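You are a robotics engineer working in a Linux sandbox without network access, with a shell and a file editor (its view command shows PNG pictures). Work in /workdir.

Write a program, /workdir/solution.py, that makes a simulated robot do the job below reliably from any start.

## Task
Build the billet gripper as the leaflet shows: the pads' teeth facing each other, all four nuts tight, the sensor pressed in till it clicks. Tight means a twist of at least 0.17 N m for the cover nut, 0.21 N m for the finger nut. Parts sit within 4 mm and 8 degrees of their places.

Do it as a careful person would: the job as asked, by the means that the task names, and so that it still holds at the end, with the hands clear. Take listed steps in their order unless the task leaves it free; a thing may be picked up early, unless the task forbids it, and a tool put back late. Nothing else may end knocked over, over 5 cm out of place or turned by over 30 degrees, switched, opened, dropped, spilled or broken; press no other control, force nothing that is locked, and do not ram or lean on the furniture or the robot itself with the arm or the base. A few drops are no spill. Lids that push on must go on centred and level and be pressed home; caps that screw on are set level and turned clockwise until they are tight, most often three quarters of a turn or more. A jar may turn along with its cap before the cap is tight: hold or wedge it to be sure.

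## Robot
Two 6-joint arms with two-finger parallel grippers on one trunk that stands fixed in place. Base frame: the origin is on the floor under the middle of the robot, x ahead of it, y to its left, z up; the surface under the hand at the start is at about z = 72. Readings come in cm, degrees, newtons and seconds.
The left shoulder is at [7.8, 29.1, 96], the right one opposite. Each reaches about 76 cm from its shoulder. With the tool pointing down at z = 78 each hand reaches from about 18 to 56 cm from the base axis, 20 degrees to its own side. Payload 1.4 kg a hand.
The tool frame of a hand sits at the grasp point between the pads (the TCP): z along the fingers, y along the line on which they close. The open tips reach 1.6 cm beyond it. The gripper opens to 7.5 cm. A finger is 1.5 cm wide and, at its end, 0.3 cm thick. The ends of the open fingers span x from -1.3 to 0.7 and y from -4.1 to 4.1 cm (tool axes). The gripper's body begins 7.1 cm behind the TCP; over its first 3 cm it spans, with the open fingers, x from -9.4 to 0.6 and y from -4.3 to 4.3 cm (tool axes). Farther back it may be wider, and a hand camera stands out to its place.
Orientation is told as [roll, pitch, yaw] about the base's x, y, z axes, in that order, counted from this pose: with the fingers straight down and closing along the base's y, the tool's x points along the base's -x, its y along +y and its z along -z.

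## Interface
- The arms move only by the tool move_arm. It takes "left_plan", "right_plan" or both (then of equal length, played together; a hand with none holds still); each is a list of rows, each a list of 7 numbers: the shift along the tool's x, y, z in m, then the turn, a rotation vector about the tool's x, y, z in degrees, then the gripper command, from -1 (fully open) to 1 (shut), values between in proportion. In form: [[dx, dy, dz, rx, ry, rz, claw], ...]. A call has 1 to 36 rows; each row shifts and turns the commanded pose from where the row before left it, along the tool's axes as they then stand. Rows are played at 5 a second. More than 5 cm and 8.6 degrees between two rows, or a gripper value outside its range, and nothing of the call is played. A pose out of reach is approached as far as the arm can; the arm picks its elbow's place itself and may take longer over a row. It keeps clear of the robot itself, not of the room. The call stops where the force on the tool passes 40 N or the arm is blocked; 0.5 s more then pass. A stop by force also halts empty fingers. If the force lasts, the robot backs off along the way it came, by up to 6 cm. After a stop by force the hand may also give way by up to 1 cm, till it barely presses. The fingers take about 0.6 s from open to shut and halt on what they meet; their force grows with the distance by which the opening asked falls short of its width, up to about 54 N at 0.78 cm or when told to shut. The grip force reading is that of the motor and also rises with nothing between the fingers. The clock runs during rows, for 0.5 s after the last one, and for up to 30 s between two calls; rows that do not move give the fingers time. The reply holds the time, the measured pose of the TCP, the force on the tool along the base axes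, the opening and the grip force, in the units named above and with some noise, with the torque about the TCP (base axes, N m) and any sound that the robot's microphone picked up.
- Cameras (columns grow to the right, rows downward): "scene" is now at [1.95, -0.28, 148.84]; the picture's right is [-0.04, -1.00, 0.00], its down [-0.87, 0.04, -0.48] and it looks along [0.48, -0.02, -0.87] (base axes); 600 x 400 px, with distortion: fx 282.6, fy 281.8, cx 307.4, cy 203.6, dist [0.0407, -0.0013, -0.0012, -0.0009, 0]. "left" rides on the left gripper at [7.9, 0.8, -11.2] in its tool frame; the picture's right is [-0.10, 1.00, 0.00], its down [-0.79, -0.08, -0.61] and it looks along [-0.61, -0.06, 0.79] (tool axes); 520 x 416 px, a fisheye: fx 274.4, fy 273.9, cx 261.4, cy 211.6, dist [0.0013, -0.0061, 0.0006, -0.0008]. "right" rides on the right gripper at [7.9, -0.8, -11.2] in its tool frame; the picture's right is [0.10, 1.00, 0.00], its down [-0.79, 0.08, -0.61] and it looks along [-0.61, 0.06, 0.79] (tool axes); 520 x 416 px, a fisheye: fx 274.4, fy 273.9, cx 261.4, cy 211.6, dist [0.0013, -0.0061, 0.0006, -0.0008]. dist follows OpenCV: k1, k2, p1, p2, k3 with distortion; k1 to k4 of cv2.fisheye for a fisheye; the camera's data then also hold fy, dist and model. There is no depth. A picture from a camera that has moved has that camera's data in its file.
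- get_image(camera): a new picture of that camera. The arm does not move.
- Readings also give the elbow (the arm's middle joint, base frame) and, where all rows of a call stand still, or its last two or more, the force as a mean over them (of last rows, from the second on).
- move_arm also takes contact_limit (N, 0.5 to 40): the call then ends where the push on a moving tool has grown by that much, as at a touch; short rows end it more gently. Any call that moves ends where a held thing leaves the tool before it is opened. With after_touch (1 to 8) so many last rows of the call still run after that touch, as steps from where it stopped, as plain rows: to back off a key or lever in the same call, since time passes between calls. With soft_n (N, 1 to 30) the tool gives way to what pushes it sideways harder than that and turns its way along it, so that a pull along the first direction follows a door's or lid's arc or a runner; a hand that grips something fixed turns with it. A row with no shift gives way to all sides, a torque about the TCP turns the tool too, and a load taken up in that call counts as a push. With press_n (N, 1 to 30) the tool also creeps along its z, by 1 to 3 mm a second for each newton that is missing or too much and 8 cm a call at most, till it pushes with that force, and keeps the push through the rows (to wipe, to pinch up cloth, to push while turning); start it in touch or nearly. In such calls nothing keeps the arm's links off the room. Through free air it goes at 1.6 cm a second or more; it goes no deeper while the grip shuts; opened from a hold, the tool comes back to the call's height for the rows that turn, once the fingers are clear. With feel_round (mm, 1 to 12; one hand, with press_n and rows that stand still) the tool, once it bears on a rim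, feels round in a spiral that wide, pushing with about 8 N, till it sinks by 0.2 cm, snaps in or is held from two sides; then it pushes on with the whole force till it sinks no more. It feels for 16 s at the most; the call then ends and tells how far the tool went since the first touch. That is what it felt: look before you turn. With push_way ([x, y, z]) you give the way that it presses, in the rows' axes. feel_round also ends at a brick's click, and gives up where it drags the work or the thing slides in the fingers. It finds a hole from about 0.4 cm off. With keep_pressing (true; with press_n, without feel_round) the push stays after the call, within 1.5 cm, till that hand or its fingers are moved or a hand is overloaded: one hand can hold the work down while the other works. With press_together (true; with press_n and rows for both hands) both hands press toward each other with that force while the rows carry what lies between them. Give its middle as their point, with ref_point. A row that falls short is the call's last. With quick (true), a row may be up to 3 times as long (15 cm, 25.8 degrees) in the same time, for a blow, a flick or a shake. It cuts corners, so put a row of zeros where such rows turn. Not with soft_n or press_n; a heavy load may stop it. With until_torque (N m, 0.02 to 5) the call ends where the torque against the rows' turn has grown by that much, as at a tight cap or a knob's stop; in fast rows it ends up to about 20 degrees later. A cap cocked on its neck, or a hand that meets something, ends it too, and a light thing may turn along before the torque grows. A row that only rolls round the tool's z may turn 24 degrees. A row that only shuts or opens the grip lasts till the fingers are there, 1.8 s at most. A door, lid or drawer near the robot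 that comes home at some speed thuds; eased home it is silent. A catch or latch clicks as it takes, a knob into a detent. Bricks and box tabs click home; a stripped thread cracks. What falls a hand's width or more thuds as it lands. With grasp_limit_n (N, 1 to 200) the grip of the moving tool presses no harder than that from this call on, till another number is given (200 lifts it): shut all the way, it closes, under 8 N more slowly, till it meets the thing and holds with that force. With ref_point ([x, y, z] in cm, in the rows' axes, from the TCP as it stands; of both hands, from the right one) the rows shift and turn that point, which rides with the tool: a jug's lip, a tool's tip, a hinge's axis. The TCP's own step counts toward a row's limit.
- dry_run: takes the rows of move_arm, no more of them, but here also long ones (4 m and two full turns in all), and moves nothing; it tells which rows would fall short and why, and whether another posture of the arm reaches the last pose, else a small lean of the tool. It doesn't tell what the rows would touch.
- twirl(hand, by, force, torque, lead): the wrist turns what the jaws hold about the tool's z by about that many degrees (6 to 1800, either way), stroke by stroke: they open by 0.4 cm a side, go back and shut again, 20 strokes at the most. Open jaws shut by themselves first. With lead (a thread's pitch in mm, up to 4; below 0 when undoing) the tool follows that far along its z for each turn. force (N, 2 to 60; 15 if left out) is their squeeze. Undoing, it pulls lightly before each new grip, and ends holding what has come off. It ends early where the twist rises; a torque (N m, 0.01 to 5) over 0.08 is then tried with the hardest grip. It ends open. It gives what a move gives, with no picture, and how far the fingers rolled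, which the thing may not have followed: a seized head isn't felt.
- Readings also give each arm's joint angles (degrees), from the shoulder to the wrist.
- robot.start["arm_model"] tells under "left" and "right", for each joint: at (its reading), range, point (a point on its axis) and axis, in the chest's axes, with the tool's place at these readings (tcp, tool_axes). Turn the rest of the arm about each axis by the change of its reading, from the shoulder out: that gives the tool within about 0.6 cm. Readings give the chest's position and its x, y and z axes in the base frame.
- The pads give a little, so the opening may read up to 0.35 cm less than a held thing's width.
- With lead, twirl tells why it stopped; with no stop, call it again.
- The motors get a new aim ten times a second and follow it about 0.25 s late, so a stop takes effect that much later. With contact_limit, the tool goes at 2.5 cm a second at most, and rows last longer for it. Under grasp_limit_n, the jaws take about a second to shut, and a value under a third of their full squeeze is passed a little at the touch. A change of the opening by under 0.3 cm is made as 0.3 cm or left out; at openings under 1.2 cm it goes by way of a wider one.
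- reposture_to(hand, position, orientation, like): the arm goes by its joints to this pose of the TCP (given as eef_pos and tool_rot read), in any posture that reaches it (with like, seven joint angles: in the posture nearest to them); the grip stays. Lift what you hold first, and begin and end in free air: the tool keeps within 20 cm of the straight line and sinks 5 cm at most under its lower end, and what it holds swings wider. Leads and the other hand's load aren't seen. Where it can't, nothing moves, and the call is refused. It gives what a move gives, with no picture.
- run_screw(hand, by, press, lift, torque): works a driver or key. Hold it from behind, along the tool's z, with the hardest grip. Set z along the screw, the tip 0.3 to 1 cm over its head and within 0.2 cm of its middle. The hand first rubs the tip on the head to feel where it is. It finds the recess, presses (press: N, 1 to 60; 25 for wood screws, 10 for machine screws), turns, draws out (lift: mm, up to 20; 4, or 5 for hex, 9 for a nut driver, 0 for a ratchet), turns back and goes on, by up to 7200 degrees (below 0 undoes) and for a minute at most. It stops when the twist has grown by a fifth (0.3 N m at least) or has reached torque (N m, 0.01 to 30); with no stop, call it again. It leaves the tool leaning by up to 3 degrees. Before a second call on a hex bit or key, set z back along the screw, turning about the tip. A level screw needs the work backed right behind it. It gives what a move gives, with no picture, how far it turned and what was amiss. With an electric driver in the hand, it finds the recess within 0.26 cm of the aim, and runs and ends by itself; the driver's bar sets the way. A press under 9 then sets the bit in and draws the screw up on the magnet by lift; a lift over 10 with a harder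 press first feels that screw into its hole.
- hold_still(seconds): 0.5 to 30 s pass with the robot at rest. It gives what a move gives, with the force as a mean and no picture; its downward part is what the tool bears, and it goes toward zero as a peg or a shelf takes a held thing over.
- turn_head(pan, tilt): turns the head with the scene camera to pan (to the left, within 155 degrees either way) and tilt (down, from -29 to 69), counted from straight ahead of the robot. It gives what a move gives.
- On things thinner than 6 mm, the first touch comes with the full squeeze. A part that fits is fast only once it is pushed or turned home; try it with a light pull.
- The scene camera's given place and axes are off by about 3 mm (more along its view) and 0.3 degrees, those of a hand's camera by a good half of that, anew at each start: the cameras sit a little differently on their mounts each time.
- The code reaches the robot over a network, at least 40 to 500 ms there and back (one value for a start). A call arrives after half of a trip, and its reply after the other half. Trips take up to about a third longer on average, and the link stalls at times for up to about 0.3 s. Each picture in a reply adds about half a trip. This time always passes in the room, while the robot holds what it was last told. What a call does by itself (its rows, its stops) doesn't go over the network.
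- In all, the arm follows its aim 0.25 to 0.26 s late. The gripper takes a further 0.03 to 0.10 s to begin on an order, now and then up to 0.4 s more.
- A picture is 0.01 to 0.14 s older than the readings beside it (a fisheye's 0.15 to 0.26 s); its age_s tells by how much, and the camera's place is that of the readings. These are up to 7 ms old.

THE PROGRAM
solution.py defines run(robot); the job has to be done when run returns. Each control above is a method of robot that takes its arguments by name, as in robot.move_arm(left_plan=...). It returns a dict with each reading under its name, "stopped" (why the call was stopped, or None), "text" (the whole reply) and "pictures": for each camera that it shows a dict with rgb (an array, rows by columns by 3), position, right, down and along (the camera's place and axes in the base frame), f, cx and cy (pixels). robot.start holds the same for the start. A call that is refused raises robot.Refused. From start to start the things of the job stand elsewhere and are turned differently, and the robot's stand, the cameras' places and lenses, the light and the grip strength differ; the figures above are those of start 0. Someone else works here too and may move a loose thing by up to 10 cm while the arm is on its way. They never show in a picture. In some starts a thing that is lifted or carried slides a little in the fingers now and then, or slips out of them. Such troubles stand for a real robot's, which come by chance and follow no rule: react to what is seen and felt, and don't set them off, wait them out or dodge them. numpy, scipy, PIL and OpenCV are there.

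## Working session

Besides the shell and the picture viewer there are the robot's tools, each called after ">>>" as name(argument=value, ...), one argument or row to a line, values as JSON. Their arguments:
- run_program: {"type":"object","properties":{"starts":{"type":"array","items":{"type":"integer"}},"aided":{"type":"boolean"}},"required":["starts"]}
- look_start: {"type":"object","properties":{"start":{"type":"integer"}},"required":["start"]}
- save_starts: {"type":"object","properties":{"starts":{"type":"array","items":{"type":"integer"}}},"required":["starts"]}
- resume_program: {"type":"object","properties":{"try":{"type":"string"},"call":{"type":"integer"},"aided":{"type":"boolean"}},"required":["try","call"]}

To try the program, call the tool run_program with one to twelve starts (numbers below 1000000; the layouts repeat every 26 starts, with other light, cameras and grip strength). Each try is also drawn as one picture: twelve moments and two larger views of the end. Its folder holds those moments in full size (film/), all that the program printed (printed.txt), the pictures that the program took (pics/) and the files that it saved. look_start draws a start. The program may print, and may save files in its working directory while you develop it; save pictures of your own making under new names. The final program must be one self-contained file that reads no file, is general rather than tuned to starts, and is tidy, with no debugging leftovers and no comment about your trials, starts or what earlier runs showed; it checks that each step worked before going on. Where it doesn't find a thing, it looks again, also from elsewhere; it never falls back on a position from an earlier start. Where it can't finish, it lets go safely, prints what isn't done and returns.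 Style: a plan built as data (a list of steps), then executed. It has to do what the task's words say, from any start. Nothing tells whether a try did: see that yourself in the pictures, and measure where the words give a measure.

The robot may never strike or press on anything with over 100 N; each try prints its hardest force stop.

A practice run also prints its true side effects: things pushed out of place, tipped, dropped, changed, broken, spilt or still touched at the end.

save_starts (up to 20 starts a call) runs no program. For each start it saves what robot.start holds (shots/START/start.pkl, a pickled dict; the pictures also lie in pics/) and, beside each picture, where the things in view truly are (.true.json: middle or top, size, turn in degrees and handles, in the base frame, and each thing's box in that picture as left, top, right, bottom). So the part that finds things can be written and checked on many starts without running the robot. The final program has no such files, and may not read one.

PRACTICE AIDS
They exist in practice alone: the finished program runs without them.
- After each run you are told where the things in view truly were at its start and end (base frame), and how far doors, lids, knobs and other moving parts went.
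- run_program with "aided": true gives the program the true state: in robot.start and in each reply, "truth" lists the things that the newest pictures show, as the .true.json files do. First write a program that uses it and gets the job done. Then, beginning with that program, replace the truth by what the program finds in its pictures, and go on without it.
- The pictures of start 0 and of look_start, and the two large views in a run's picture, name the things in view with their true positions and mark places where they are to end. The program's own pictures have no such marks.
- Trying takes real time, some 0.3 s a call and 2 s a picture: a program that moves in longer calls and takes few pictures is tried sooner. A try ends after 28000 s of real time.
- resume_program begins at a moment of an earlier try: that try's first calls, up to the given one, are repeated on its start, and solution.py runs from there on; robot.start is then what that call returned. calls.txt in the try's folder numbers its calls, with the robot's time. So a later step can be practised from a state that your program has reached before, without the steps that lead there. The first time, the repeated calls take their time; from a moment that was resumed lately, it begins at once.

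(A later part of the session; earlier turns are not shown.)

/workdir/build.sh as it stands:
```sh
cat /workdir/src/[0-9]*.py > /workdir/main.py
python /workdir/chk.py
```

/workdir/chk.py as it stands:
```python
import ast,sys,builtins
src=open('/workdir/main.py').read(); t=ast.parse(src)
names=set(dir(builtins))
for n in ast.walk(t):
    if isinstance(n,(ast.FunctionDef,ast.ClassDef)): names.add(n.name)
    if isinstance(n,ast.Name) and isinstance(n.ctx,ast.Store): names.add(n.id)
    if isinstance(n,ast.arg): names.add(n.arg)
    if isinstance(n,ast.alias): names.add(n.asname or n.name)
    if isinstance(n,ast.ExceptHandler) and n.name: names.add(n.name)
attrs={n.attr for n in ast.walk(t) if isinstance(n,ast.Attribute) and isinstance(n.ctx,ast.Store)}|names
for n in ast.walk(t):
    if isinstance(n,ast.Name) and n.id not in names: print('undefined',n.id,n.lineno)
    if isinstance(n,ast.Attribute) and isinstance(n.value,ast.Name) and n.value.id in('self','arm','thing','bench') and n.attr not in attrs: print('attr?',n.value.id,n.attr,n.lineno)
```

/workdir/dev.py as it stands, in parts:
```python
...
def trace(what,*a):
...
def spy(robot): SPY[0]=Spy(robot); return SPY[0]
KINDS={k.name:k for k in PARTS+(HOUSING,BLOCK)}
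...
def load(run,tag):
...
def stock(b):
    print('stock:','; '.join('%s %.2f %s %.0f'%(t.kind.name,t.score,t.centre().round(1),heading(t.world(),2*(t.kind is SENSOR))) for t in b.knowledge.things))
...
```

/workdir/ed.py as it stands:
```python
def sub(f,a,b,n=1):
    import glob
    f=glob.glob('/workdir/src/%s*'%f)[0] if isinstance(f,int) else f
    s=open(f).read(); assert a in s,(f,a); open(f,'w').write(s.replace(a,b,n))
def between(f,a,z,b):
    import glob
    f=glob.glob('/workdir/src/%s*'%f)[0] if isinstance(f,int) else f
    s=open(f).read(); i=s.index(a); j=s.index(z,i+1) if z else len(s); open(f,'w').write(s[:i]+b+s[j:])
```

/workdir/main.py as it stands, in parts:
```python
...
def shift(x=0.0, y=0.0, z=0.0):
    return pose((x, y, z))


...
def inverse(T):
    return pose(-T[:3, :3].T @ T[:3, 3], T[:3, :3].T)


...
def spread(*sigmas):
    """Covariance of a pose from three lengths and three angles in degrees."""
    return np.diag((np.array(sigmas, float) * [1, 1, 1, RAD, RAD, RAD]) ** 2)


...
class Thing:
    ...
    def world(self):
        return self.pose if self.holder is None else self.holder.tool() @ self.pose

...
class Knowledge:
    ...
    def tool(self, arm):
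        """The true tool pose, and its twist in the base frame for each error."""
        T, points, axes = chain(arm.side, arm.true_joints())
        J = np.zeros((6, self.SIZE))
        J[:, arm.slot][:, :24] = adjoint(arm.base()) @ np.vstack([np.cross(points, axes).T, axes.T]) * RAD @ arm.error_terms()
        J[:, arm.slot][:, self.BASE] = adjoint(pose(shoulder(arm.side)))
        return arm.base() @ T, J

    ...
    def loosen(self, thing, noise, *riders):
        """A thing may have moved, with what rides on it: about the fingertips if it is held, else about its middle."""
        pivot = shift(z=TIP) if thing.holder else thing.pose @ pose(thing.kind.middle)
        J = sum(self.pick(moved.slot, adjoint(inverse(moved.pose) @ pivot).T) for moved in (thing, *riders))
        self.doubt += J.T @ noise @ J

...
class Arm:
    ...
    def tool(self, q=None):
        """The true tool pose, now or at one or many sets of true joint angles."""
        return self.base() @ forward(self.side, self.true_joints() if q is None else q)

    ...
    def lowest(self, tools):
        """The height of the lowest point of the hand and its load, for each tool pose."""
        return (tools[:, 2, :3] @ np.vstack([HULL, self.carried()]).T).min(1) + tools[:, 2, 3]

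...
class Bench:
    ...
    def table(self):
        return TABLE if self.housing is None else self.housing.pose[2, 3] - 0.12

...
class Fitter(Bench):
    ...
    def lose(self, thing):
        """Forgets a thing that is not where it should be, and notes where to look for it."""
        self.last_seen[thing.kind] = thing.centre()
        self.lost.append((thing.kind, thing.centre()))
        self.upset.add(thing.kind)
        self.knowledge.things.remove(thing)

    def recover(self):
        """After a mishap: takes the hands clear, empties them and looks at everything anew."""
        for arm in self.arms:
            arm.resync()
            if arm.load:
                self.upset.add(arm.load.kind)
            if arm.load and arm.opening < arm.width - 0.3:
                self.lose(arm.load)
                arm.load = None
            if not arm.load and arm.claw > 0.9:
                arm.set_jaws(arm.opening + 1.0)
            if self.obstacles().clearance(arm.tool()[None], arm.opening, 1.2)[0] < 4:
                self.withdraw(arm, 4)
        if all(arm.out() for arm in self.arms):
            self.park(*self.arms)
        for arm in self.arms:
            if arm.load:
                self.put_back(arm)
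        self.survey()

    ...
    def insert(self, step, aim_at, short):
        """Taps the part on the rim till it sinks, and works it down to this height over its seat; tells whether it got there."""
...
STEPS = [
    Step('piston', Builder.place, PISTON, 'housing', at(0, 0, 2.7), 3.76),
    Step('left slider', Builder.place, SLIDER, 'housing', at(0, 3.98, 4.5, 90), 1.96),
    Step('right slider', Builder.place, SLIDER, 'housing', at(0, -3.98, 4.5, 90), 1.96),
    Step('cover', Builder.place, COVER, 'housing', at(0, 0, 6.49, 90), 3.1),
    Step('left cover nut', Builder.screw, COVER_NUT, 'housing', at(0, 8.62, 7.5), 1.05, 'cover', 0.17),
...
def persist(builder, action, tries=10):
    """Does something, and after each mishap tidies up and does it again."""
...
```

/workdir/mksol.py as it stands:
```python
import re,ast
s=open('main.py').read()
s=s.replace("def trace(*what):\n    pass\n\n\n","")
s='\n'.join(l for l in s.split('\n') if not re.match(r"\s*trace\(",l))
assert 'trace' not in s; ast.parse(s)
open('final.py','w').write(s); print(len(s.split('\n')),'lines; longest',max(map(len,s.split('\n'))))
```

```bash
cd /workdir && cat > e1.py <<'EOF'
from ed import *
sub(7,"""            if arm.load and arm.opening < arm.width - 0.3:
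                self.lose(arm.load)
                arm.load = None
""","""            if arm.load and arm.opening < arm.width - 0.3:
                self.account_for_slip(arm)
""")
sub(7,"""    def recover(self):
""","""    def account_for_slip(self, arm):
        \"\"\"The jaws have closed further: on a narrower part of what they held, or on nothing that is worth holding up.\"\"\"
        if arm.opening > 0.2 and arm.lowest(arm.tool()[None])[0] > self.table() + 3.5:
            arm.width, arm.load.pose = arm.opening, inverse(arm.tool()) @ shift(z=-0.8) @ arm.load.world()
            self.knowledge.loosen(arm.load, spread(0.4, 0.1, 0.4, 2, 8, 2))
        else:
            self.lose(arm.load)
            arm.load = None

    def recover(self):
""")
EOF
python e1.py && sh build.sh && cat > solution.py <<'EOF'
import sys; sys.path.insert(0,"/workdir")
from dev import *
def run(robot):
    robot=spy(robot); QUIET.update(KINDS)
    b=load('080_start127','t116')
    print(list(b.built))
    b.recover(); stock(b)
    for i in range(len(b.built)-1,4):
        persist(b,lambda:STEPS[i].action(b,STEPS[i])); trace('done',b,i+1)
EOF
grep -n "t116" runs/080_start127/log.txt; grep -n "saved t112" runs/07*_start75/log.txt
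```

```text
47:== saved t116 at call 116 time 251.1 real 231
37:== saved t112 at call 112 time 235.3 real 208
```

>>> resume_program(
  try="080_start127",
  call=116,
  aided=true,
)

```text
start 127: the program ran to its end; ended at 547 s after 191 calls; force stops 0; side effects: none; picture: runs/083_start127/film.png
truly, at the start (base frame, cm): wedge piston middle [61.5, 0.7, 75.4], turned 125.0 degrees; cover plate middle [55.0, 48.0, 72.5], turned 76.0 degrees; jaw slider middle [34.9, -18.6, 74.8], turned -48.0 degrees; gripper finger middle [42.4, 47.5, 72.8], turned -127.0 degrees; toothed pad middle [54.4, -18.5, 72.8], turned -29.0 degrees; jaw slider middle [58.0, -5.6, 74.8], turned 41.0 degrees; gripper finger middle [36.5, 26.7, 72.8], turned 70.0 degrees; toothed pad middle [52.7, -29.3, 72.8], turned 36.0 degrees; cover nut middle [41.4, 5.5, 72.7], turned 30.0 degrees; finger nut middle [46.3, -3.3, 72.7], turned -111.0 degrees; cover nut middle [38.9, -7.8, 72.7], turned 88.0 degrees; finger nut middle [52.1, -11.1, 72.7], turned -87.0 degrees; jaw sensor middle [41.1, -23.6, 72.8], turned 165.0 degrees; short billet middle [39.8, -42.5, 73.6], turned -87.0 degrees; short billet middle [39.8, -51.0, 73.6], turned -94.0 degrees; short billet middle [52.8, -42.5, 73.6], turned 88.0 degrees
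truly, at the end (base frame, cm): wedge piston middle [50.9, 14.0, 78.2], turned 140.0 degrees; cover plate middle [50.8, 14.0, 79.1], turned -90.0 degrees; jaw slider middle [50.8, 18.0, 79.4], turned -90.0 degrees; toothed pad middle [54.4, -18.5, 72.8], turned -29.0 degrees; jaw slider middle [50.8, 10.1, 79.4], turned 90.0 degrees; gripper finger middle [36.5, 26.7, 72.8], turned 70.0 degrees; toothed pad middle [52.7, -29.3, 72.8], turned 36.0 degrees; cover nut middle [41.4, 5.5, 72.7], turned 30.0 degrees; finger nut middle [46.3, -3.3, 72.7], turned -111.0 degrees; cover nut middle [38.9, -7.8, 72.7], turned 88.0 degrees; finger nut middle [52.1, -11.1, 72.7], turned -87.0 degrees; jaw sensor middle [41.1, -23.6, 72.8], turned 165.0 degrees; leaflet middle [77.4, 26.3, 85.3], turned -80.0 degrees; short billet middle [39.8, -51.0, 73.6], turned -94.0 degrees; short billet middle [39.8, -42.5, 73.6], turned -87.0 degrees; short billet middle [52.8, -51.0, 73.6], turned -92.0 degrees
every row is in reach']
   #173 dry_run: ['every row is in reach']
#176 watch [True, True] [-0.12  0.24  3.21  0.21  0.22  0.46]
#176 hold 0.64 [41.   36.96]
   #177 dry_run: ['every row is in reach']
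#180 watch [True, True] [-0.22  0.21  2.45  0.14  0.58  0.41]
#181 poise [0.08 0.08]
#187 tap [0. 0.] [ 0.03 -0.03  0.4 ] [ 0.22 -0.05  0.36] [-0.05  0.02  1.31 -0.27  0.67  0.36]
#188 down [ 0.1   0.09  0.07 -0.23 -0.22  0.32]
== saved 2 at call 192 time 380.4 real 86
   TRUE jaw slider [50.8, 18.0, 79.4] -90.0 0
   TRUE jaw slider [58.0, -5.6, 74.8] 41.0 0
   #193 dry_run: ['every row is in reach']
#197 carry slider right 3.95 final Grip(point=(0, 0, 3.05), across=0, width=2.1, cost=0, skew=0, short=0, endwise=False) 44.99 44.99
#205 pick miss [-0.08 -0.02  0.04  0.25  0.48  0.23]
#206 closed 2.13 2.1
#208 hold 0.66 [39.33 37.05]
#209 hover [ 0.05 -0.24  3.2  -0.09 -0.05 -0.4 ]
#210 watch [True] [ 0.09 -0.32  3.14 -0.1  -0.03 -0.61]
   #211 dry_run: ['every row is in reach']
   #212 dry_run: ['every row is in reach']
#215 watch [True, True] [ 0.02 -0.39  3.06 -0.29  0.05 -0.54]
#215 hold 0.64 [39.05 36.76]
   #216 dry_run: ['every row is in reach']
#219 watch [True, True] [ 0.35 -0.12  2.49 -0.05 -0.48 -0.46]
#221 poise [0.09 0.09]
#225 tap [0. 0.] [-0.03 -0.03  0.04] [0.11 0.14 0.17] [-0.01  0.06  1.49  0.2   0.31  0.17]
#226 down [ 0.04 -0.    0.11  0.26  0.08  0.03]
== saved 3 at call 230 time 445.8 real 123
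   TRUE jaw slider [50.8, 18.0, 79.4] -90.0 0
   TRUE jaw slider [50.8, 10.1, 79.4] 90.0 0
   #231 dry_run: ['every row is in reach']
#235 carry cover left 0.61 final Grip(point=(0, 0, 0.9), across=0, width=5.6, cost=0.0, skew=0, short=0, endwise=False) 15.13 15.01
#241 pick miss [ 0.04 -0.06  0.04  0.53  0.16  0.14]
#242 closed 5.57 5.6
#244 hold 0.51 [34.83 28.65]
#246 hover [0.03 0.16 4.09 0.28 0.27 0.27]
#247 watch [True] [ 0.03  0.18  4.11  0.41 -0.03  0.26]
   #260 dry_run: ['every row is in reach']
   #273 dry_run: ['every row is in reach']
#276 watch [True, True] [-0.05  0.17  4.18  0.4  -0.02  0.11]
#276 hold 0.47 [34.3  28.11]
#277 witness goes
   #290 dry_run: ['every row is in reach']
#294 watch [True] [ 0.25 -0.04  3.94  0.06 -0.75  0.03]
#297 poise [0.09 0.1 ]
#301 tap [0. 0.] [ 0.03 -0.05 -0.01] [ 0.15 -0.03 -0.03] [-0.15  0.08  2.2   0.29  0.92 -0.03]
#302 down [ 0.11 -0.05  0.95  0.07 -0.1  -0.07]
#303 down [ 0.04 -0.02 -0.05 -0.06 -0.34 -0.04]
== saved 4 at call 307 time 545.6 real 184
   TRUE cover plate [50.8, 14.0, 79.1] -90.0 0
```

```bash
cd /workdir && python mksol.py && cp -r src src_084 && cp final.py final_084.py && cp devsol.py solution.py && cat devsol.py && df -h /workdir | tail -1
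```

```text
2632 lines; longest 146
import sys; sys.path.insert(0,"/workdir")
from dev import *
def run(robot): full(robot)
/dev/vda        252G   17G   66G  20% /
```

>>> run_program(
  starts=[129,130,131,132,133,134,135,136,137,138,139,140],
  aided=true,
)

```text
start 129: the program ran to its end; ended at 2551 s after 1280 calls; force stops 0; side effects: none; picture: runs/084_start129/film.png
truly, at the start (base frame, cm): wedge piston middle [38.6, 6.0, 75.4], turned 137.0 degrees; cover plate middle [67.2, -5.5, 72.5], turned 70.0 degrees; jaw slider middle [35.0, -32.0, 74.8], turned 30.0 degrees; gripper finger middle [63.1, 15.2, 72.8], turned 105.0 degrees; toothed pad middle [46.8, 4.3, 72.8], turned -132.0 degrees; jaw slider middle [56.0, -19.0, 74.8], turned -13.0 degrees; gripper finger middle [49.9, 18.0, 72.8], turned 114.0 degrees; toothed pad middle [17.9, -34.0, 72.8], turned 92.0 degrees; cover nut middle [17.4, -23.4, 72.7], turned 163.0 degrees; finger nut middle [43.4, -27.4, 72.7], turned 13.0 degrees; cover nut middle [30.0, -8.4, 72.7], turned 72.0 degrees; finger nut middle [35.7, -5.1, 72.7], turned 39.0 degrees; jaw sensor middle [24.9, -12.1, 72.8], turned 150.0 degrees; leaflet middle [68.7, -29.6, 85.3], turned -135.0 degrees; short billet middle [10.8, -49.7, 73.6], turned 43.0 degrees
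truly, at the end (base frame, cm): wedge piston middle [49.3, -8.3, 78.2], turned 122.0 degrees; cover plate middle [49.4, -8.3, 79.1], turned -135.0 degrees; jaw slider middle [46.5, -11.2, 79.4], turned 44.0 degrees; gripper finger middle [43.7, -8.4, 80.4], turned -137.0 degrees; toothed pad middle [46.3, -0.5, 80.9], turned -136.0 degrees; jaw slider middle [52.1, -5.6, 79.4], turned 45.0 degrees; gripper finger middle [49.2, -2.9, 80.4], turned -135.0 degrees; toothed pad middle [41.5, -5.4, 80.9], turned 43.0 degrees; cover nut middle [43.3, -14.4, 80.3], turned -150.0 degrees; finger nut middle [52.0, -5.6, 81.9], turned 53.0 degrees; cover nut middle [55.4, -2.3, 80.3], turned 46.0 degrees; finger nut middle [46.4, -11.1, 81.9], turned 80.0 degrees; jaw sensor middle [40.7, -11.2, 78.8], turned 58.0 degrees; short billet middle [10.8, -49.7, 73.6], turned 43.0 degrees; short billet middle [4.8, -55.7, 73.6], turned -137.0 degrees; short billet middle [1.6, -40.5, 73.6], turned -132.0 degrees

OFF: left finger [-0.2 -0.2  0. ]; left finger nut [-0.2 -0.1  0.1]; left pad [-0.2 -0.1  0. ] | cpu 190 real 1738 MB 396

start 130: the program ran to its end; ended at 2013 s after 1124 calls; force stops 0; side effects: none; picture: runs/084_start130/film.png
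truly, at the start (base frame, cm): wedge piston middle [43.3, 30.2, 75.4], turned 148.0 degrees; cover plate middle [57.0, 30.2, 72.5], turned -58.0 degrees; jaw slider middle [47.1, -27.3, 74.8], turned -29.0 degrees; gripper finger middle [39.0, 17.6, 72.8], turned 94.0 degrees; toothed pad middle [33.6, -4.4, 72.8], turned -162.0 degrees; jaw slider middle [72.5, -29.4, 74.8], turned -133.0 degrees; gripper finger middle [40.1, 24.7, 72.8], turned -99.0 degrees; toothed pad middle [56.7, -36.6, 72.8], turned -154.0 degrees; cover nut middle [62.9, -18.6, 72.7], turned 8.0 degrees; finger nut middle [29.8, -33.5, 72.7], turned 145.0 degrees; cover nut middle [34.5, 11.5, 72.7], turned -35.0 degrees; finger nut middle [35.8, -32.0, 72.7], turned 116.0 degrees; jaw sensor middle [28.8, -19.5, 72.8], turned -141.0 degrees; short billet middle [39.8, -57.5, 73.6], turned -87.0 degrees; short billet middle [39.8, -66.0, 73.6], turned -94.0 degrees; short billet middle [52.8, -57.5, 73.6], turned 88.0 degrees
truly, at the end (base frame, cm): wedge piston middle [50.8, -1.0, 78.2], turned 121.0 degrees; cover plate middle [50.9, -1.0, 79.1], turned -90.0 degrees; jaw slider middle [50.8, 2.9, 79.4], turned -91.0 degrees; gripper finger middle [46.9, -5.0, 80.4], turned -91.0 degrees; toothed pad middle [43.1, 2.5, 80.9], turned -92.0 degrees; gripper finger middle [46.8, 2.9, 80.4], turned -91.0 degrees; toothed pad middle [43.1, -4.5, 80.9], turned 89.0 degrees; cover nut middle [50.8, -9.6, 80.3], turned 18.0 degrees; finger nut middle [50.7, -5.0, 81.9], turned -143.0 degrees; cover nut middle [50.8, 7.6, 80.3], turned -14.0 degrees; finger nut middle [50.7, 2.9, 81.9], turned 150.0 degrees; jaw sensor middle [46.7, -9.2, 78.8], turned 103.0 degrees; short billet middle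 [39.8, -57.5, 73.6], turned -87.0 degrees; short billet middle [39.8, -66.0, 73.6], turned -94.0 degrees; short billet middle [52.8, -57.5, 73.6], turned 88.0 degrees; short billet middle [52.8, -66.0, 73.6], turned -92.0 degrees

OFF: right slider [-0.1  7.9  0.1]; left finger nut [-0.2 -0.1  0.1]; right finger nut [-0.2 -0.   0.1] | cpu 132 real 1400 MB 385

start 131: the program ran to its end; ended at 2123 s after 1131 calls; force stops 0; side effects: none; picture: runs/084_start131/film.png
truly, at the start (base frame, cm): wedge piston middle [56.5, 19.2, 75.4], turned 70.0 degrees; cover plate middle [68.3, 39.0, 72.5], turned 95.0 degrees; jaw slider middle [30.3, -1.3, 74.8], turned 127.0 degrees; gripper finger middle [39.2, 33.9, 72.8], turned 96.0 degrees; toothed pad middle [57.1, -17.6, 72.8], turned 52.0 degrees; jaw slider middle [35.4, -19.6, 74.8], turned 38.0 degrees; gripper finger middle [40.9, 23.9, 72.8], turned -169.0 degrees; toothed pad middle [54.3, -27.2, 72.8], turned 115.0 degrees; cover nut middle [36.6, 4.2, 72.7], turned 148.0 degrees; finger nut middle [50.9, -14.1, 72.7], turned -34.0 degrees; cover nut middle [41.4, -24.7, 72.7], turned 177.0 degrees; finger nut middle [39.1, -4.4, 72.7], turned 12.0 degrees; jaw sensor middle [37.5, -11.1, 72.8], turned -90.0 degrees
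truly, at the end (base frame, cm): wedge piston middle [50.8, 3.9, 78.2], turned 51.0 degrees; cover plate middle [50.8, 4.0, 79.1], turned -90.0 degrees; jaw slider middle [50.8, 7.8, 79.4], turned -91.0 degrees; gripper finger middle [46.8, 0.2, 80.4], turned -90.0 degrees; toothed pad middle [43.0, 0.6, 80.9], turned 89.0 degrees; gripper finger middle [46.8, 7.9, 80.4], turned -91.0 degrees; toothed pad middle [43.1, 7.6, 80.9], turned -92.0 degrees; cover nut middle [50.8, 12.6, 80.3], turned -164.0 degrees; finger nut middle [50.7, 0.2, 81.9], turned -15.0 degrees; cover nut middle [50.8, -4.6, 80.3], turned -159.0 degrees; finger nut middle [50.7, 7.8, 81.9], turned 34.0 degrees; jaw sensor middle [46.7, -4.2, 78.8], turned 105.0 degrees; short billet middle [39.8, -52.5, 73.6], turned -87.0 degrees; short billet middle [39.8, -61.0, 73.6], turned -94.0 degrees; short billet middle [52.8, -52.5, 73.6], turned 88.0 degrees; short billet middle [52.8, -61.0, 73.6], turned -92.0 degrees

OFF: left finger nut [-0.1 -0.2  0.1]; right finger nut [-0.1  0.2  0.1]; right pad [-0.1  0.2  0. ] | cpu 153 real 1469 MB 386

start 132: the program ran to its end; ended at 2546 s after 1218 calls; force stops 0; side effects: none; picture: runs/084_start132/film.png
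truly, at the start (base frame, cm): wedge piston middle [60.2, 24.7, 75.4], turned -122.0 degrees; cover plate middle [39.0, 44.0, 72.5], turned 175.0 degrees; jaw slider middle [61.2, -0.6, 74.8], turned 127.0 degrees; gripper finger middle [36.5, 26.5, 72.8], turned 140.0 degrees; toothed pad middle [51.2, -8.0, 72.8], turned -100.0 degrees; jaw slider middle [38.3, -25.3, 74.8], turned 48.0 degrees; gripper finger middle [56.8, 37.0, 72.8], turned 106.0 degrees; toothed pad middle [58.5, -28.3, 72.8], turned -116.0 degrees; cover nut middle [62.4, 12.1, 72.7], turned 141.0 degrees; finger nut middle [35.1, -14.8, 72.7], turned 116.0 degrees; cover nut middle [37.7, 17.7, 72.7], turned 149.0 degrees; finger nut middle [40.3, 0.6, 72.7], turned -36.0 degrees; jaw sensor middle [44.0, -14.4, 72.8], turned -147.0 degrees; short billet middle [39.8, -47.5, 73.6], turned -87.0 degrees; short billet middle [39.8, -56.0, 73.6], turned -94.0 degrees; short billet middle [52.8, -47.5, 73.6], turned 88.0 degrees
truly, at the end (base frame, cm): wedge piston middle [50.8, 9.1, 78.2], turned -148.0 degrees; cover plate middle [50.8, 9.0, 79.1], turned 90.0 degrees; jaw slider middle [50.8, 13.0, 79.4], turned -91.0 degrees; gripper finger middle [46.8, 13.0, 80.4], turned -91.0 degrees; toothed pad middle [43.2, 12.7, 80.9], turned -91.0 degrees; gripper finger middle [46.8, 5.2, 80.4], turned -89.0 degrees; toothed pad middle [43.1, 5.5, 80.9], turned 90.0 degrees; cover nut middle [50.8, 0.4, 80.3], turned 163.0 degrees; finger nut middle [50.7, 13.0, 81.9], turned -179.0 degrees; cover nut middle [50.8, 17.6, 80.3], turned -156.0 degrees; finger nut middle [50.7, 5.2, 81.9], turned -44.0 degrees; jaw sensor middle [46.7, 0.8, 78.8], turned 106.0 degrees; short billet middle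 [39.8, -56.0, 73.6], turned -94.0 degrees; short billet middle [39.8, -47.5, 73.6], turned -87.0 degrees; short billet middle [52.8, -56.0, 73.6], turned -92.0 degrees; short billet middle [52.8, -47.5, 73.6], turned 88.0 degrees
Trouble: the left hand was stopped on its way: stopped in row 6 (left hand): the held thing left the tool; the
Trouble: the right hand was stopped on its way: stopped in row 6 (right hand): the held thing left the tool; t
OFF: right slider [0.  8.  0.1]; right finger nut [-0.1  0.2  0.1] | cpu 198 real 1743 MB 389

start 133: the program ran to its end; ended at 2294 s after 1260 calls; force stops 0; side effects: none; picture: runs/084_start133/film.png
truly, at the start (base frame, cm): wedge piston middle [45.3, 18.2, 75.4], turned 107.0 degrees; cover plate middle [57.9, 32.5, 72.5], turned -64.0 degrees; jaw slider middle [71.9, -1.2, 74.8], turned 99.0 degrees; gripper finger middle [37.8, 22.4, 72.8], turned -34.0 degrees; toothed pad middle [64.5, -33.0, 72.8], turned -13.0 degrees; jaw slider middle [70.6, -16.5, 74.8], turned 92.0 degrees; gripper finger middle [67.5, 13.3, 72.8], turned 31.0 degrees; toothed pad middle [55.2, -13.2, 72.8], turned 101.0 degrees; cover nut middle [38.1, 2.1, 72.7], turned 152.0 degrees; finger nut middle [34.1, -21.4, 72.7], turned -177.0 degrees; cover nut middle [47.7, -17.5, 72.7], turned -34.0 degrees; finger nut middle [44.6, -26.3, 72.7], turned 42.0 degrees; jaw sensor middle [44.6, -2.0, 72.8], turned -144.0 degrees
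truly, at the end (base frame, cm): wedge piston middle [55.9, 3.9, 78.2], turned 96.0 degrees; cover plate middle [55.8, 4.0, 79.1], turned -90.0 degrees; jaw slider middle [55.8, 7.8, 79.4], turned 89.0 degrees; gripper finger middle [51.8, 7.9, 80.4], turned -92.0 degrees; toothed pad middle [48.1, 0.6, 80.9], turned 89.0 degrees; gripper finger middle [51.8, 0.2, 80.4], turned -90.0 degrees; toothed pad middle [48.1, 7.6, 80.9], turned -92.0 degrees; cover nut middle [55.8, 12.6, 80.3], turned -177.0 degrees; finger nut middle [55.7, 7.8, 81.9], turned -134.0 degrees; cover nut middle [55.8, -4.6, 80.3], turned -29.0 degrees; finger nut middle [55.7, 0.2, 81.9], turned 60.0 degrees; jaw sensor middle [51.7, -4.2, 78.8], turned 107.0 degrees; short billet middle [44.8, -52.5, 73.6], turned -87.0 degrees; short billet middle [44.8, -61.0, 73.6], turned -94.0 degrees; short billet middle [57.8, -52.5, 73.6], turned 88.0 degrees; short billet middle [57.8, -61.0, 73.6], turned -92.0 degrees

OFF: left finger nut [-0.1 -0.2  0.1]; right finger nut [-0.1  0.2  0.1] | cpu 172 real 1581 MB 398

start 134: the program ran to its end; ended at 2219 s after 1264 calls; force stops 0; side effects: none; picture: runs/084_start134/film.png
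truly, at the start (base frame, cm): wedge piston middle [55.6, 17.0, 75.4], turned 119.0 degrees; cover plate middle [46.5, 26.2, 72.5], turned -169.0 degrees; jaw slider middle [45.8, -26.8, 74.8], turned -134.0 degrees; gripper finger middle [66.8, 14.0, 72.8], turned -170.0 degrees; toothed pad middle [44.3, -10.5, 72.8], turned 154.0 degrees; jaw slider middle [43.1, -47.5, 74.8], turned -37.0 degrees; gripper finger middle [33.8, -9.3, 72.8], turned 7.0 degrees; toothed pad middle [71.8, -29.8, 72.8], turned -163.0 degrees; cover nut middle [39.3, -4.8, 72.7], turned 33.0 degrees; finger nut middle [33.1, -21.4, 72.7], turned -70.0 degrees; cover nut middle [54.3, -25.2, 72.7], turned 147.0 degrees; finger nut middle [67.0, -14.5, 72.7], turned -124.0 degrees; jaw sensor middle [39.0, -29.0, 72.8], turned 84.0 degrees
truly, at the end (base frame, cm): wedge piston middle [55.9, -6.0, 78.2], turned 104.0 degrees; cover plate middle [55.9, -5.9, 79.1], turned -90.0 degrees; jaw slider middle [55.8, -2.1, 79.4], turned -90.0 degrees; gripper finger middle [51.9, -2.1, 80.4], turned -91.0 degrees; toothed pad middle [48.2, -9.5, 80.9], turned 89.0 degrees; jaw slider middle [55.8, -10.0, 79.4], turned -90.0 degrees; gripper finger middle [51.8, -10.0, 80.4], turned -91.0 degrees; toothed pad middle [48.2, -2.5, 80.9], turned -92.0 degrees; cover nut middle [55.8, 2.6, 80.3], turned 37.0 degrees; finger nut middle [55.7, -10.0, 81.9], turned -73.0 degrees; cover nut middle [55.8, -14.6, 80.3], turned 165.0 degrees; finger nut middle [55.7, -2.1, 81.9], turned -118.0 degrees; jaw sensor middle [51.7, -14.2, 78.8], turned 105.0 degrees; short billet middle [44.8, -62.5, 73.6], turned -87.0 degrees; short billet middle [44.8, -71.0, 73.6], turned -94.0 degrees; short billet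 middle [57.8, -62.5, 73.6], turned 88.0 degrees

OFF: left slider [-0.1 -0.2  0.1]; left finger nut [-0.2 -0.2  0.1]; right finger nut [-0.2 -0.1  0.1] | cpu 152 real 1574 MB 389

start 135: the program ran to its end; ended at 2684 s after 1240 calls; force stops 0; side effects: none; picture: runs/084_start135/film.png
truly, at the start (base frame, cm): wedge piston middle [44.1, 23.0, 75.4], turned -108.0 degrees; cover plate middle [58.5, 39.3, 72.5], turned 75.0 degrees; jaw slider middle [39.7, 6.8, 74.8], turned -98.0 degrees; gripper finger middle [45.5, 36.7, 72.8], turned -114.0 degrees; toothed pad middle [42.0, -2.3, 72.8], turned -177.0 degrees; jaw slider middle [70.3, -15.4, 74.8], turned -15.0 degrees; gripper finger middle [35.0, 40.4, 72.8], turned -173.0 degrees; toothed pad middle [41.6, -27.0, 72.8], turned -25.0 degrees; cover nut middle [36.0, 21.4, 72.7], turned -93.0 degrees; finger nut middle [63.2, -4.0, 72.7], turned -171.0 degrees; cover nut middle [47.5, -28.0, 72.7], turned 21.0 degrees; finger nut middle [38.0, -14.9, 72.7], turned -60.0 degrees; jaw sensor middle [45.9, 6.4, 72.8], turned -135.0 degrees; short billet middle [44.8, -42.5, 73.6], turned -87.0 degrees; short billet middle [44.8, -51.0, 73.6], turned -94.0 degrees; short billet middle [57.8, -42.5, 73.6], turned 88.0 degrees
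truly, at the end (base frame, cm): wedge piston middle [55.9, 13.9, 78.2], turned -112.0 degrees; cover plate middle [55.8, 14.0, 79.1], turned -90.0 degrees; jaw slider middle [55.8, 17.8, 79.4], turned -89.0 degrees; gripper finger middle [51.8, 17.9, 80.4], turned -93.0 degrees; toothed pad middle [48.1, 17.7, 80.9], turned -94.0 degrees; gripper finger middle [51.8, 10.0, 80.4], turned -89.0 degrees; toothed pad middle [48.1, 10.3, 80.9], turned 88.0 degrees; cover nut middle [55.8, 22.6, 80.3], turned -73.0 degrees; finger nut middle [55.7, 10.0, 81.9], turned -174.0 degrees; cover nut middle [55.8, 5.4, 80.3], turned 36.0 degrees; finger nut middle [55.7, 17.8, 81.9], turned 3.0 degrees; jaw sensor middle [51.7, 5.8, 78.8], turned 105.0 degrees; short billet middle [44.8, -51.0, 73.6], turned -94.0 degrees; short billet middle [44.8, -42.5, 73.6], turned -87.0 degrees; short billet middle [57.8, -51.0, 73.6], turned -92.0 degrees
Trouble: the right hand was stopped on its way: stopped in row 10 (right hand): the held thing left the tool; 
Trouble: the right hand was stopped: stopped in row 5 (right hand): the held thing left the tool; the commande
OFF: right slider [0.  7.8 0.1]; left finger nut [-0.1 -0.2  0.1] | cpu 165 real 1688 MB 391

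start 136: the program ran to its end; ended at 2621 s after 1121 calls; force stops 0; side effects: none; picture: runs/084_start136/film.png
truly, at the start (base frame, cm): wedge piston middle [29.7, 28.1, 75.4], turned -68.0 degrees; cover plate middle [55.7, 34.0, 72.5], turned 0.0 degrees; jaw slider middle [64.3, 2.8, 74.8], turned 179.0 degrees; gripper finger middle [37.4, 46.5, 72.8], turned -103.0 degrees; toothed pad middle [57.2, -10.6, 72.8], turned 14.0 degrees; jaw slider middle [38.2, -23.3, 74.8], turned 104.0 degrees; gripper finger middle [40.0, 21.6, 72.8], turned 168.0 degrees; toothed pad middle [53.9, -17.3, 72.8], turned 80.0 degrees; cover nut middle [38.8, -13.4, 72.7], turned -64.0 degrees; finger nut middle [29.0, 16.9, 72.7], turned -70.0 degrees; cover nut middle [60.7, -26.9, 72.7], turned 1.0 degrees; finger nut middle [35.4, -5.3, 72.7], turned -33.0 degrees; jaw sensor middle [75.6, -15.6, 72.8], turned -17.0 degrees; short billet middle [39.8, -47.5, 73.6], turned -87.0 degrees; short billet middle [39.8, -56.0, 73.6], turned -94.0 degrees; short billet middle [52.8, -47.5, 73.6], turned 88.0 degrees
truly, at the end (base frame, cm): wedge piston middle [50.8, 9.0, 78.2], turned -58.0 degrees; cover plate middle [50.8, 9.0, 79.1], turned -90.0 degrees; jaw slider middle [50.8, 5.0, 79.4], turned -89.0 degrees; gripper finger middle [46.8, 13.1, 80.4], turned -91.0 degrees; toothed pad middle [43.1, 5.5, 80.9], turned 88.0 degrees; jaw slider middle [50.8, 13.1, 79.4], turned 89.0 degrees; gripper finger middle [46.8, 5.0, 80.4], turned -91.0 degrees; toothed pad middle [43.1, 12.7, 80.9], turned -92.0 degrees; cover nut middle [50.8, 17.6, 80.3], turned 8.0 degrees; finger nut middle [50.7, 5.0, 81.9], turned -33.0 degrees; cover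 nut middle [50.8, 0.4, 80.3], turned 31.0 degrees; finger nut middle [50.7, 13.1, 81.9], turned 45.0 degrees; jaw sensor middle [46.7, 0.8, 78.8], turned 155.0 degrees; short billet middle [39.8, -56.0, 73.6], turned -94.0 degrees; short billet middle [39.8, -47.5, 73.6], turned -87.0 degrees; short billet middle [52.8, -56.0, 73.6], turned -92.0 degrees

OFF:  | cpu 220 real 1715 MB 387

start 137: the program ran to its end; ended at 2026 s after 1072 calls; force stops 0; side effects: none; picture: runs/084_start137/film.png
truly, at the start (base frame, cm): wedge piston middle [58.7, 17.6, 75.4], turned 70.0 degrees; cover plate middle [66.2, 28.8, 72.5], turned 7.0 degrees; jaw slider middle [28.7, -2.4, 74.8], turned -13.0 degrees; gripper finger middle [32.7, 32.0, 72.8], turned -15.0 degrees; toothed pad middle [64.1, -7.2, 72.8], turned -105.0 degrees; jaw slider middle [37.2, -30.6, 74.8], turned 157.0 degrees; gripper finger middle [39.1, -8.0, 72.8], turned 33.0 degrees; toothed pad middle [59.5, -18.4, 72.8], turned -101.0 degrees; cover nut middle [44.5, -16.7, 72.7], turned 113.0 degrees; finger nut middle [33.4, -37.0, 72.7], turned 146.0 degrees; cover nut middle [51.8, -16.9, 72.7], turned -15.0 degrees; finger nut middle [52.5, -28.8, 72.7], turned -169.0 degrees; jaw sensor middle [37.9, -23.3, 72.8], turned -143.0 degrees
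truly, at the end (base frame, cm): wedge piston middle [50.9, -1.0, 78.2], turned 55.0 degrees; cover plate middle [50.9, -1.0, 79.1], turned -90.0 degrees; jaw slider middle [50.8, 3.0, 79.4], turned 90.0 degrees; gripper finger middle [46.8, 3.0, 80.4], turned -91.0 degrees; toothed pad middle [43.2, -4.5, 80.9], turned 89.0 degrees; jaw slider middle [50.8, -5.0, 79.4], turned 89.0 degrees; gripper finger middle [46.8, -5.0, 80.4], turned -91.0 degrees; toothed pad middle [43.1, 2.7, 80.9], turned -92.0 degrees; cover nut middle [50.8, 7.6, 80.3], turned 130.0 degrees; finger nut middle [50.7, -5.0, 81.9], turned -158.0 degrees; cover nut middle [50.8, -9.6, 80.3], turned 3.0 degrees; finger nut middle [50.7, 3.0, 81.9], turned -141.0 degrees; jaw sensor middle [46.7, -9.2, 78.8], turned 101.0 degrees; short billet middle [39.8, -57.5, 73.6], turned -87.0 degrees; short billet middle [39.8, -66.0, 73.6], turned -94.0 degrees; short billet middle [52.8, -57.5, 73.6], turned 88.0 degrees

OFF: left finger nut [-0.2  0.   0.1]; right finger nut [-0.2 -0.   0.1] | cpu 123 real 1397 MB 387

start 138: the program ran to its end; ended at 2283 s after 1150 calls; force stops 0; side effects: none; picture: runs/084_start138/film.png
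truly, at the start (base frame, cm): wedge piston middle [44.9, 16.3, 75.4], turned -136.0 degrees; cover plate middle [60.7, 52.6, 72.5], turned -89.0 degrees; jaw slider middle [61.9, -15.4, 74.8], turned 58.0 degrees; gripper finger middle [50.7, 50.2, 72.8], turned 13.0 degrees; toothed pad middle [43.2, 0.3, 72.8], turned -119.0 degrees; jaw slider middle [62.6, -22.0, 74.8], turned -148.0 degrees; gripper finger middle [42.8, 34.2, 72.8], turned -165.0 degrees; toothed pad middle [55.3, -12.4, 72.8], turned 29.0 degrees; cover nut middle [68.2, -1.4, 72.7], turned -164.0 degrees; finger nut middle [36.4, -6.8, 72.7], turned 14.0 degrees; cover nut middle [66.6, 22.7, 72.7], turned 149.0 degrees; finger nut middle [46.3, -14.5, 72.7], turned -152.0 degrees; jaw sensor middle [37.6, -16.9, 72.8], turned 50.0 degrees; short billet middle [44.8, -42.5, 73.6], turned -87.0 degrees; short billet middle [44.8, -51.0, 73.6], turned -94.0 degrees; short billet middle [57.8, -42.5, 73.6], turned 88.0 degrees
truly, at the end (base frame, cm): wedge piston middle [55.9, 14.0, 78.2], turned -131.0 degrees; cover plate middle [55.8, 14.0, 79.1], turned -90.0 degrees; gripper finger middle [51.8, 10.0, 80.4], turned -91.0 degrees; toothed pad middle [48.1, 17.5, 80.9], turned -91.0 degrees; jaw slider middle [55.8, 18.0, 79.4], turned -89.0 degrees; gripper finger middle [51.8, 18.0, 80.4], turned -90.0 degrees; toothed pad middle [48.2, 10.5, 80.9], turned 90.0 degrees; cover nut middle [55.8, 5.4, 80.3], turned -170.0 degrees; finger nut middle [55.7, 18.0, 81.9], turned 58.0 degrees; cover nut middle [55.8, 22.6, 80.3], turned 172.0 degrees; finger nut middle [55.7, 10.0, 81.9], turned -124.0 degrees; jaw sensor middle [51.7, 5.8, 78.8], turned 107.0 degrees; short billet middle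 [44.8, -51.0, 73.6], turned -94.0 degrees; short billet middle [44.8, -42.5, 73.6], turned -87.0 degrees; short billet middle [57.8, -51.0, 73.6], turned -92.0 degrees
Trouble: the left hand was stopped on its way: stopped in row 12 (left hand): the held thing left the tool; th
OFF: right slider [0.  8.  0.1] | cpu 128 real 1541 MB 399

start 139: the program ran to its end; ended at 2202 s after 1243 calls; force stops 0; side effects: none; picture: runs/084_start139/film.png
truly, at the start (base frame, cm): wedge piston middle [46.3, 12.5, 75.4], turned -45.0 degrees; cover plate middle [50.4, 42.4, 72.5], turned 39.0 degrees; jaw slider middle [67.0, 10.4, 74.8], turned -88.0 degrees; gripper finger middle [65.9, 37.6, 72.8], turned 170.0 degrees; toothed pad middle [40.6, -12.5, 72.8], turned 139.0 degrees; jaw slider middle [67.2, -2.3, 74.8], turned -53.0 degrees; gripper finger middle [43.9, 22.7, 72.8], turned 33.0 degrees; toothed pad middle [36.6, -0.6, 72.8], turned -25.0 degrees; cover nut middle [37.4, -26.8, 72.7], turned -143.0 degrees; finger nut middle [45.6, -3.6, 72.7], turned 130.0 degrees; cover nut middle [40.5, 9.0, 72.7], turned -101.0 degrees; finger nut middle [58.4, -22.6, 72.7], turned 84.0 degrees; jaw sensor middle [50.6, -20.2, 72.8], turned 29.0 degrees; short billet middle [44.8, -52.5, 73.6], turned -87.0 degrees; short billet middle [44.8, -61.0, 73.6], turned -94.0 degrees; short billet middle [57.8, -52.5, 73.6], turned 88.0 degrees
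truly, at the end (base frame, cm): wedge piston middle [55.8, 4.0, 78.2], turned -51.0 degrees; cover plate middle [55.9, 4.0, 79.1], turned -90.0 degrees; gripper finger middle [51.8, -0.1, 80.4], turned -90.0 degrees; toothed pad middle [48.2, 0.3, 80.9], turned 90.0 degrees; jaw slider middle [55.8, 8.0, 79.4], turned -90.0 degrees; gripper finger middle [51.8, 8.1, 80.4], turned -91.0 degrees; toothed pad middle [48.1, 7.7, 80.9], turned -92.0 degrees; cover nut middle [55.8, -4.6, 80.3], turned -128.0 degrees; finger nut middle [55.7, 8.0, 81.9], turned 125.0 degrees; cover nut middle [55.8, 12.6, 80.3], turned -82.0 degrees; finger nut middle [55.7, 0.0, 81.9], turned 102.0 degrees; jaw sensor middle [51.7, -4.2, 78.8], turned 105.0 degrees; short billet middle [44.8, -52.5, 73.6], turned -87.0 degrees; short billet middle [44.8, -61.0, 73.6], turned -94.0 degrees; short billet middle [57.8, -52.5, 73.6], turned 88.0 degrees; short billet middle [57.8, -61.0, 73.6], turned -92.0 degrees

OFF: left finger nut [-0.2  0.   0.1]; right finger nut [-0.2 -0.   0.1] | cpu 146 real 1533 MB 378

start 140: the program ran to its end; ended at 1880 s after 916 calls; force stops 0; side effects: none; picture: runs/084_start140/film.png
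truly, at the start (base frame, cm): wedge piston middle [60.6, -38.4, 75.4], turned 41.0 degrees; cover plate middle [74.1, -22.0, 72.5], turned -20.0 degrees; jaw slider middle [42.2, -60.9, 74.8], turned 66.0 degrees; gripper finger middle [57.6, -6.9, 72.8], turned 87.0 degrees; toothed pad middle [15.9, -49.2, 72.8], turned 105.0 degrees; jaw slider middle [29.4, -50.7, 74.8], turned -46.0 degrees; gripper finger middle [53.7, -20.4, 72.8], turned -122.0 degrees; toothed pad middle [55.4, -50.1, 72.8], turned -52.0 degrees; cover nut middle [37.9, -55.0, 72.7], turned -150.0 degrees; finger nut middle [33.4, -22.6, 72.7], turned 18.0 degrees; cover nut middle [30.8, -34.7, 72.7], turned 82.0 degrees; finger nut middle [6.9, -62.4, 72.7], turned 44.0 degrees; jaw sensor middle [50.5, -54.6, 72.8], turned 53.0 degrees; short billet middle [-1.9, -72.3, 73.6], turned -132.0 degrees; short billet middle [7.3, -81.5, 73.6], turned 43.0 degrees; short billet middle [-7.9, -78.3, 73.6], turned -139.0 degrees
truly, at the end (base frame, cm): wedge piston middle [45.8, -40.1, 78.2], turned 35.0 degrees; cover plate middle [45.9, -40.2, 79.1], turned 45.0 degrees; jaw slider middle [48.6, -37.3, 79.4], turned 45.0 degrees; gripper finger middle [40.2, -40.2, 80.4], turned -136.0 degrees; toothed pad middle [37.9, -37.2, 80.9], turned 43.0 degrees; gripper finger middle [45.9, -34.5, 80.4], turned -136.0 degrees; toothed pad middle [43.0, -32.1, 80.9], turned -137.0 degrees; cover nut middle [51.9, -34.1, 80.3], turned -60.0 degrees; finger nut middle [48.6, -37.3, 81.9], turned 30.0 degrees; cover nut middle [39.7, -46.2, 80.3], turned 132.0 degrees; finger nut middle [42.9, -43.0, 81.9], turned 178.0 degrees; jaw sensor middle [37.1, -43.1, 78.8], turned 57.0 degrees; short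 billet middle [-1.9, -72.3, 73.6], turned -132.0 degrees; short billet middle [7.3, -81.5, 73.6], turned 43.0 degrees

OFF: right slider [5.5 5.7 0.1] | cpu 129 real 1326 MB 397
```

```bash
cd /workdir && cp final.py solution.py && grep -c trace solution.py; grep -nE "open\(|pickle|import " solution.py | head -20; head -30 solution.py
```

```text
0
7:import time
8:from collections import namedtuple
9:from itertools import product
11:import cv2
12:import numpy as np
13:from scipy.spatial import ConvexHull
14:from scipy.spatial.transform import Rotation
"""Builds the billet gripper as the leaflet shows.

The head camera finds the housing and the loose parts, the hand cameras measure them closely, and a
Kalman filter learns the errors of the arms from those pictures. Lengths are in cm, joint angles in
degrees, poses are 4x4 matrices in the base frame.
"""
import time
from collections import namedtuple
from itertools import product

import cv2
import numpy as np
from scipy.spatial import ConvexHull
from scipy.spatial.transform import Rotation

TABLE = 72.0
UP = np.array([0.0, 0.0, 1.0])
RAD = np.pi / 180


class Trouble(Exception):
    """A step did not work out."""


# ---------------------------------------------------------------- rigid motions

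def pose(place=(0, 0, 0), axes=np.eye(3)):
    T = np.eye(4)
    T[:3, :3], T[:3, 3] = axes, place
    return T
```

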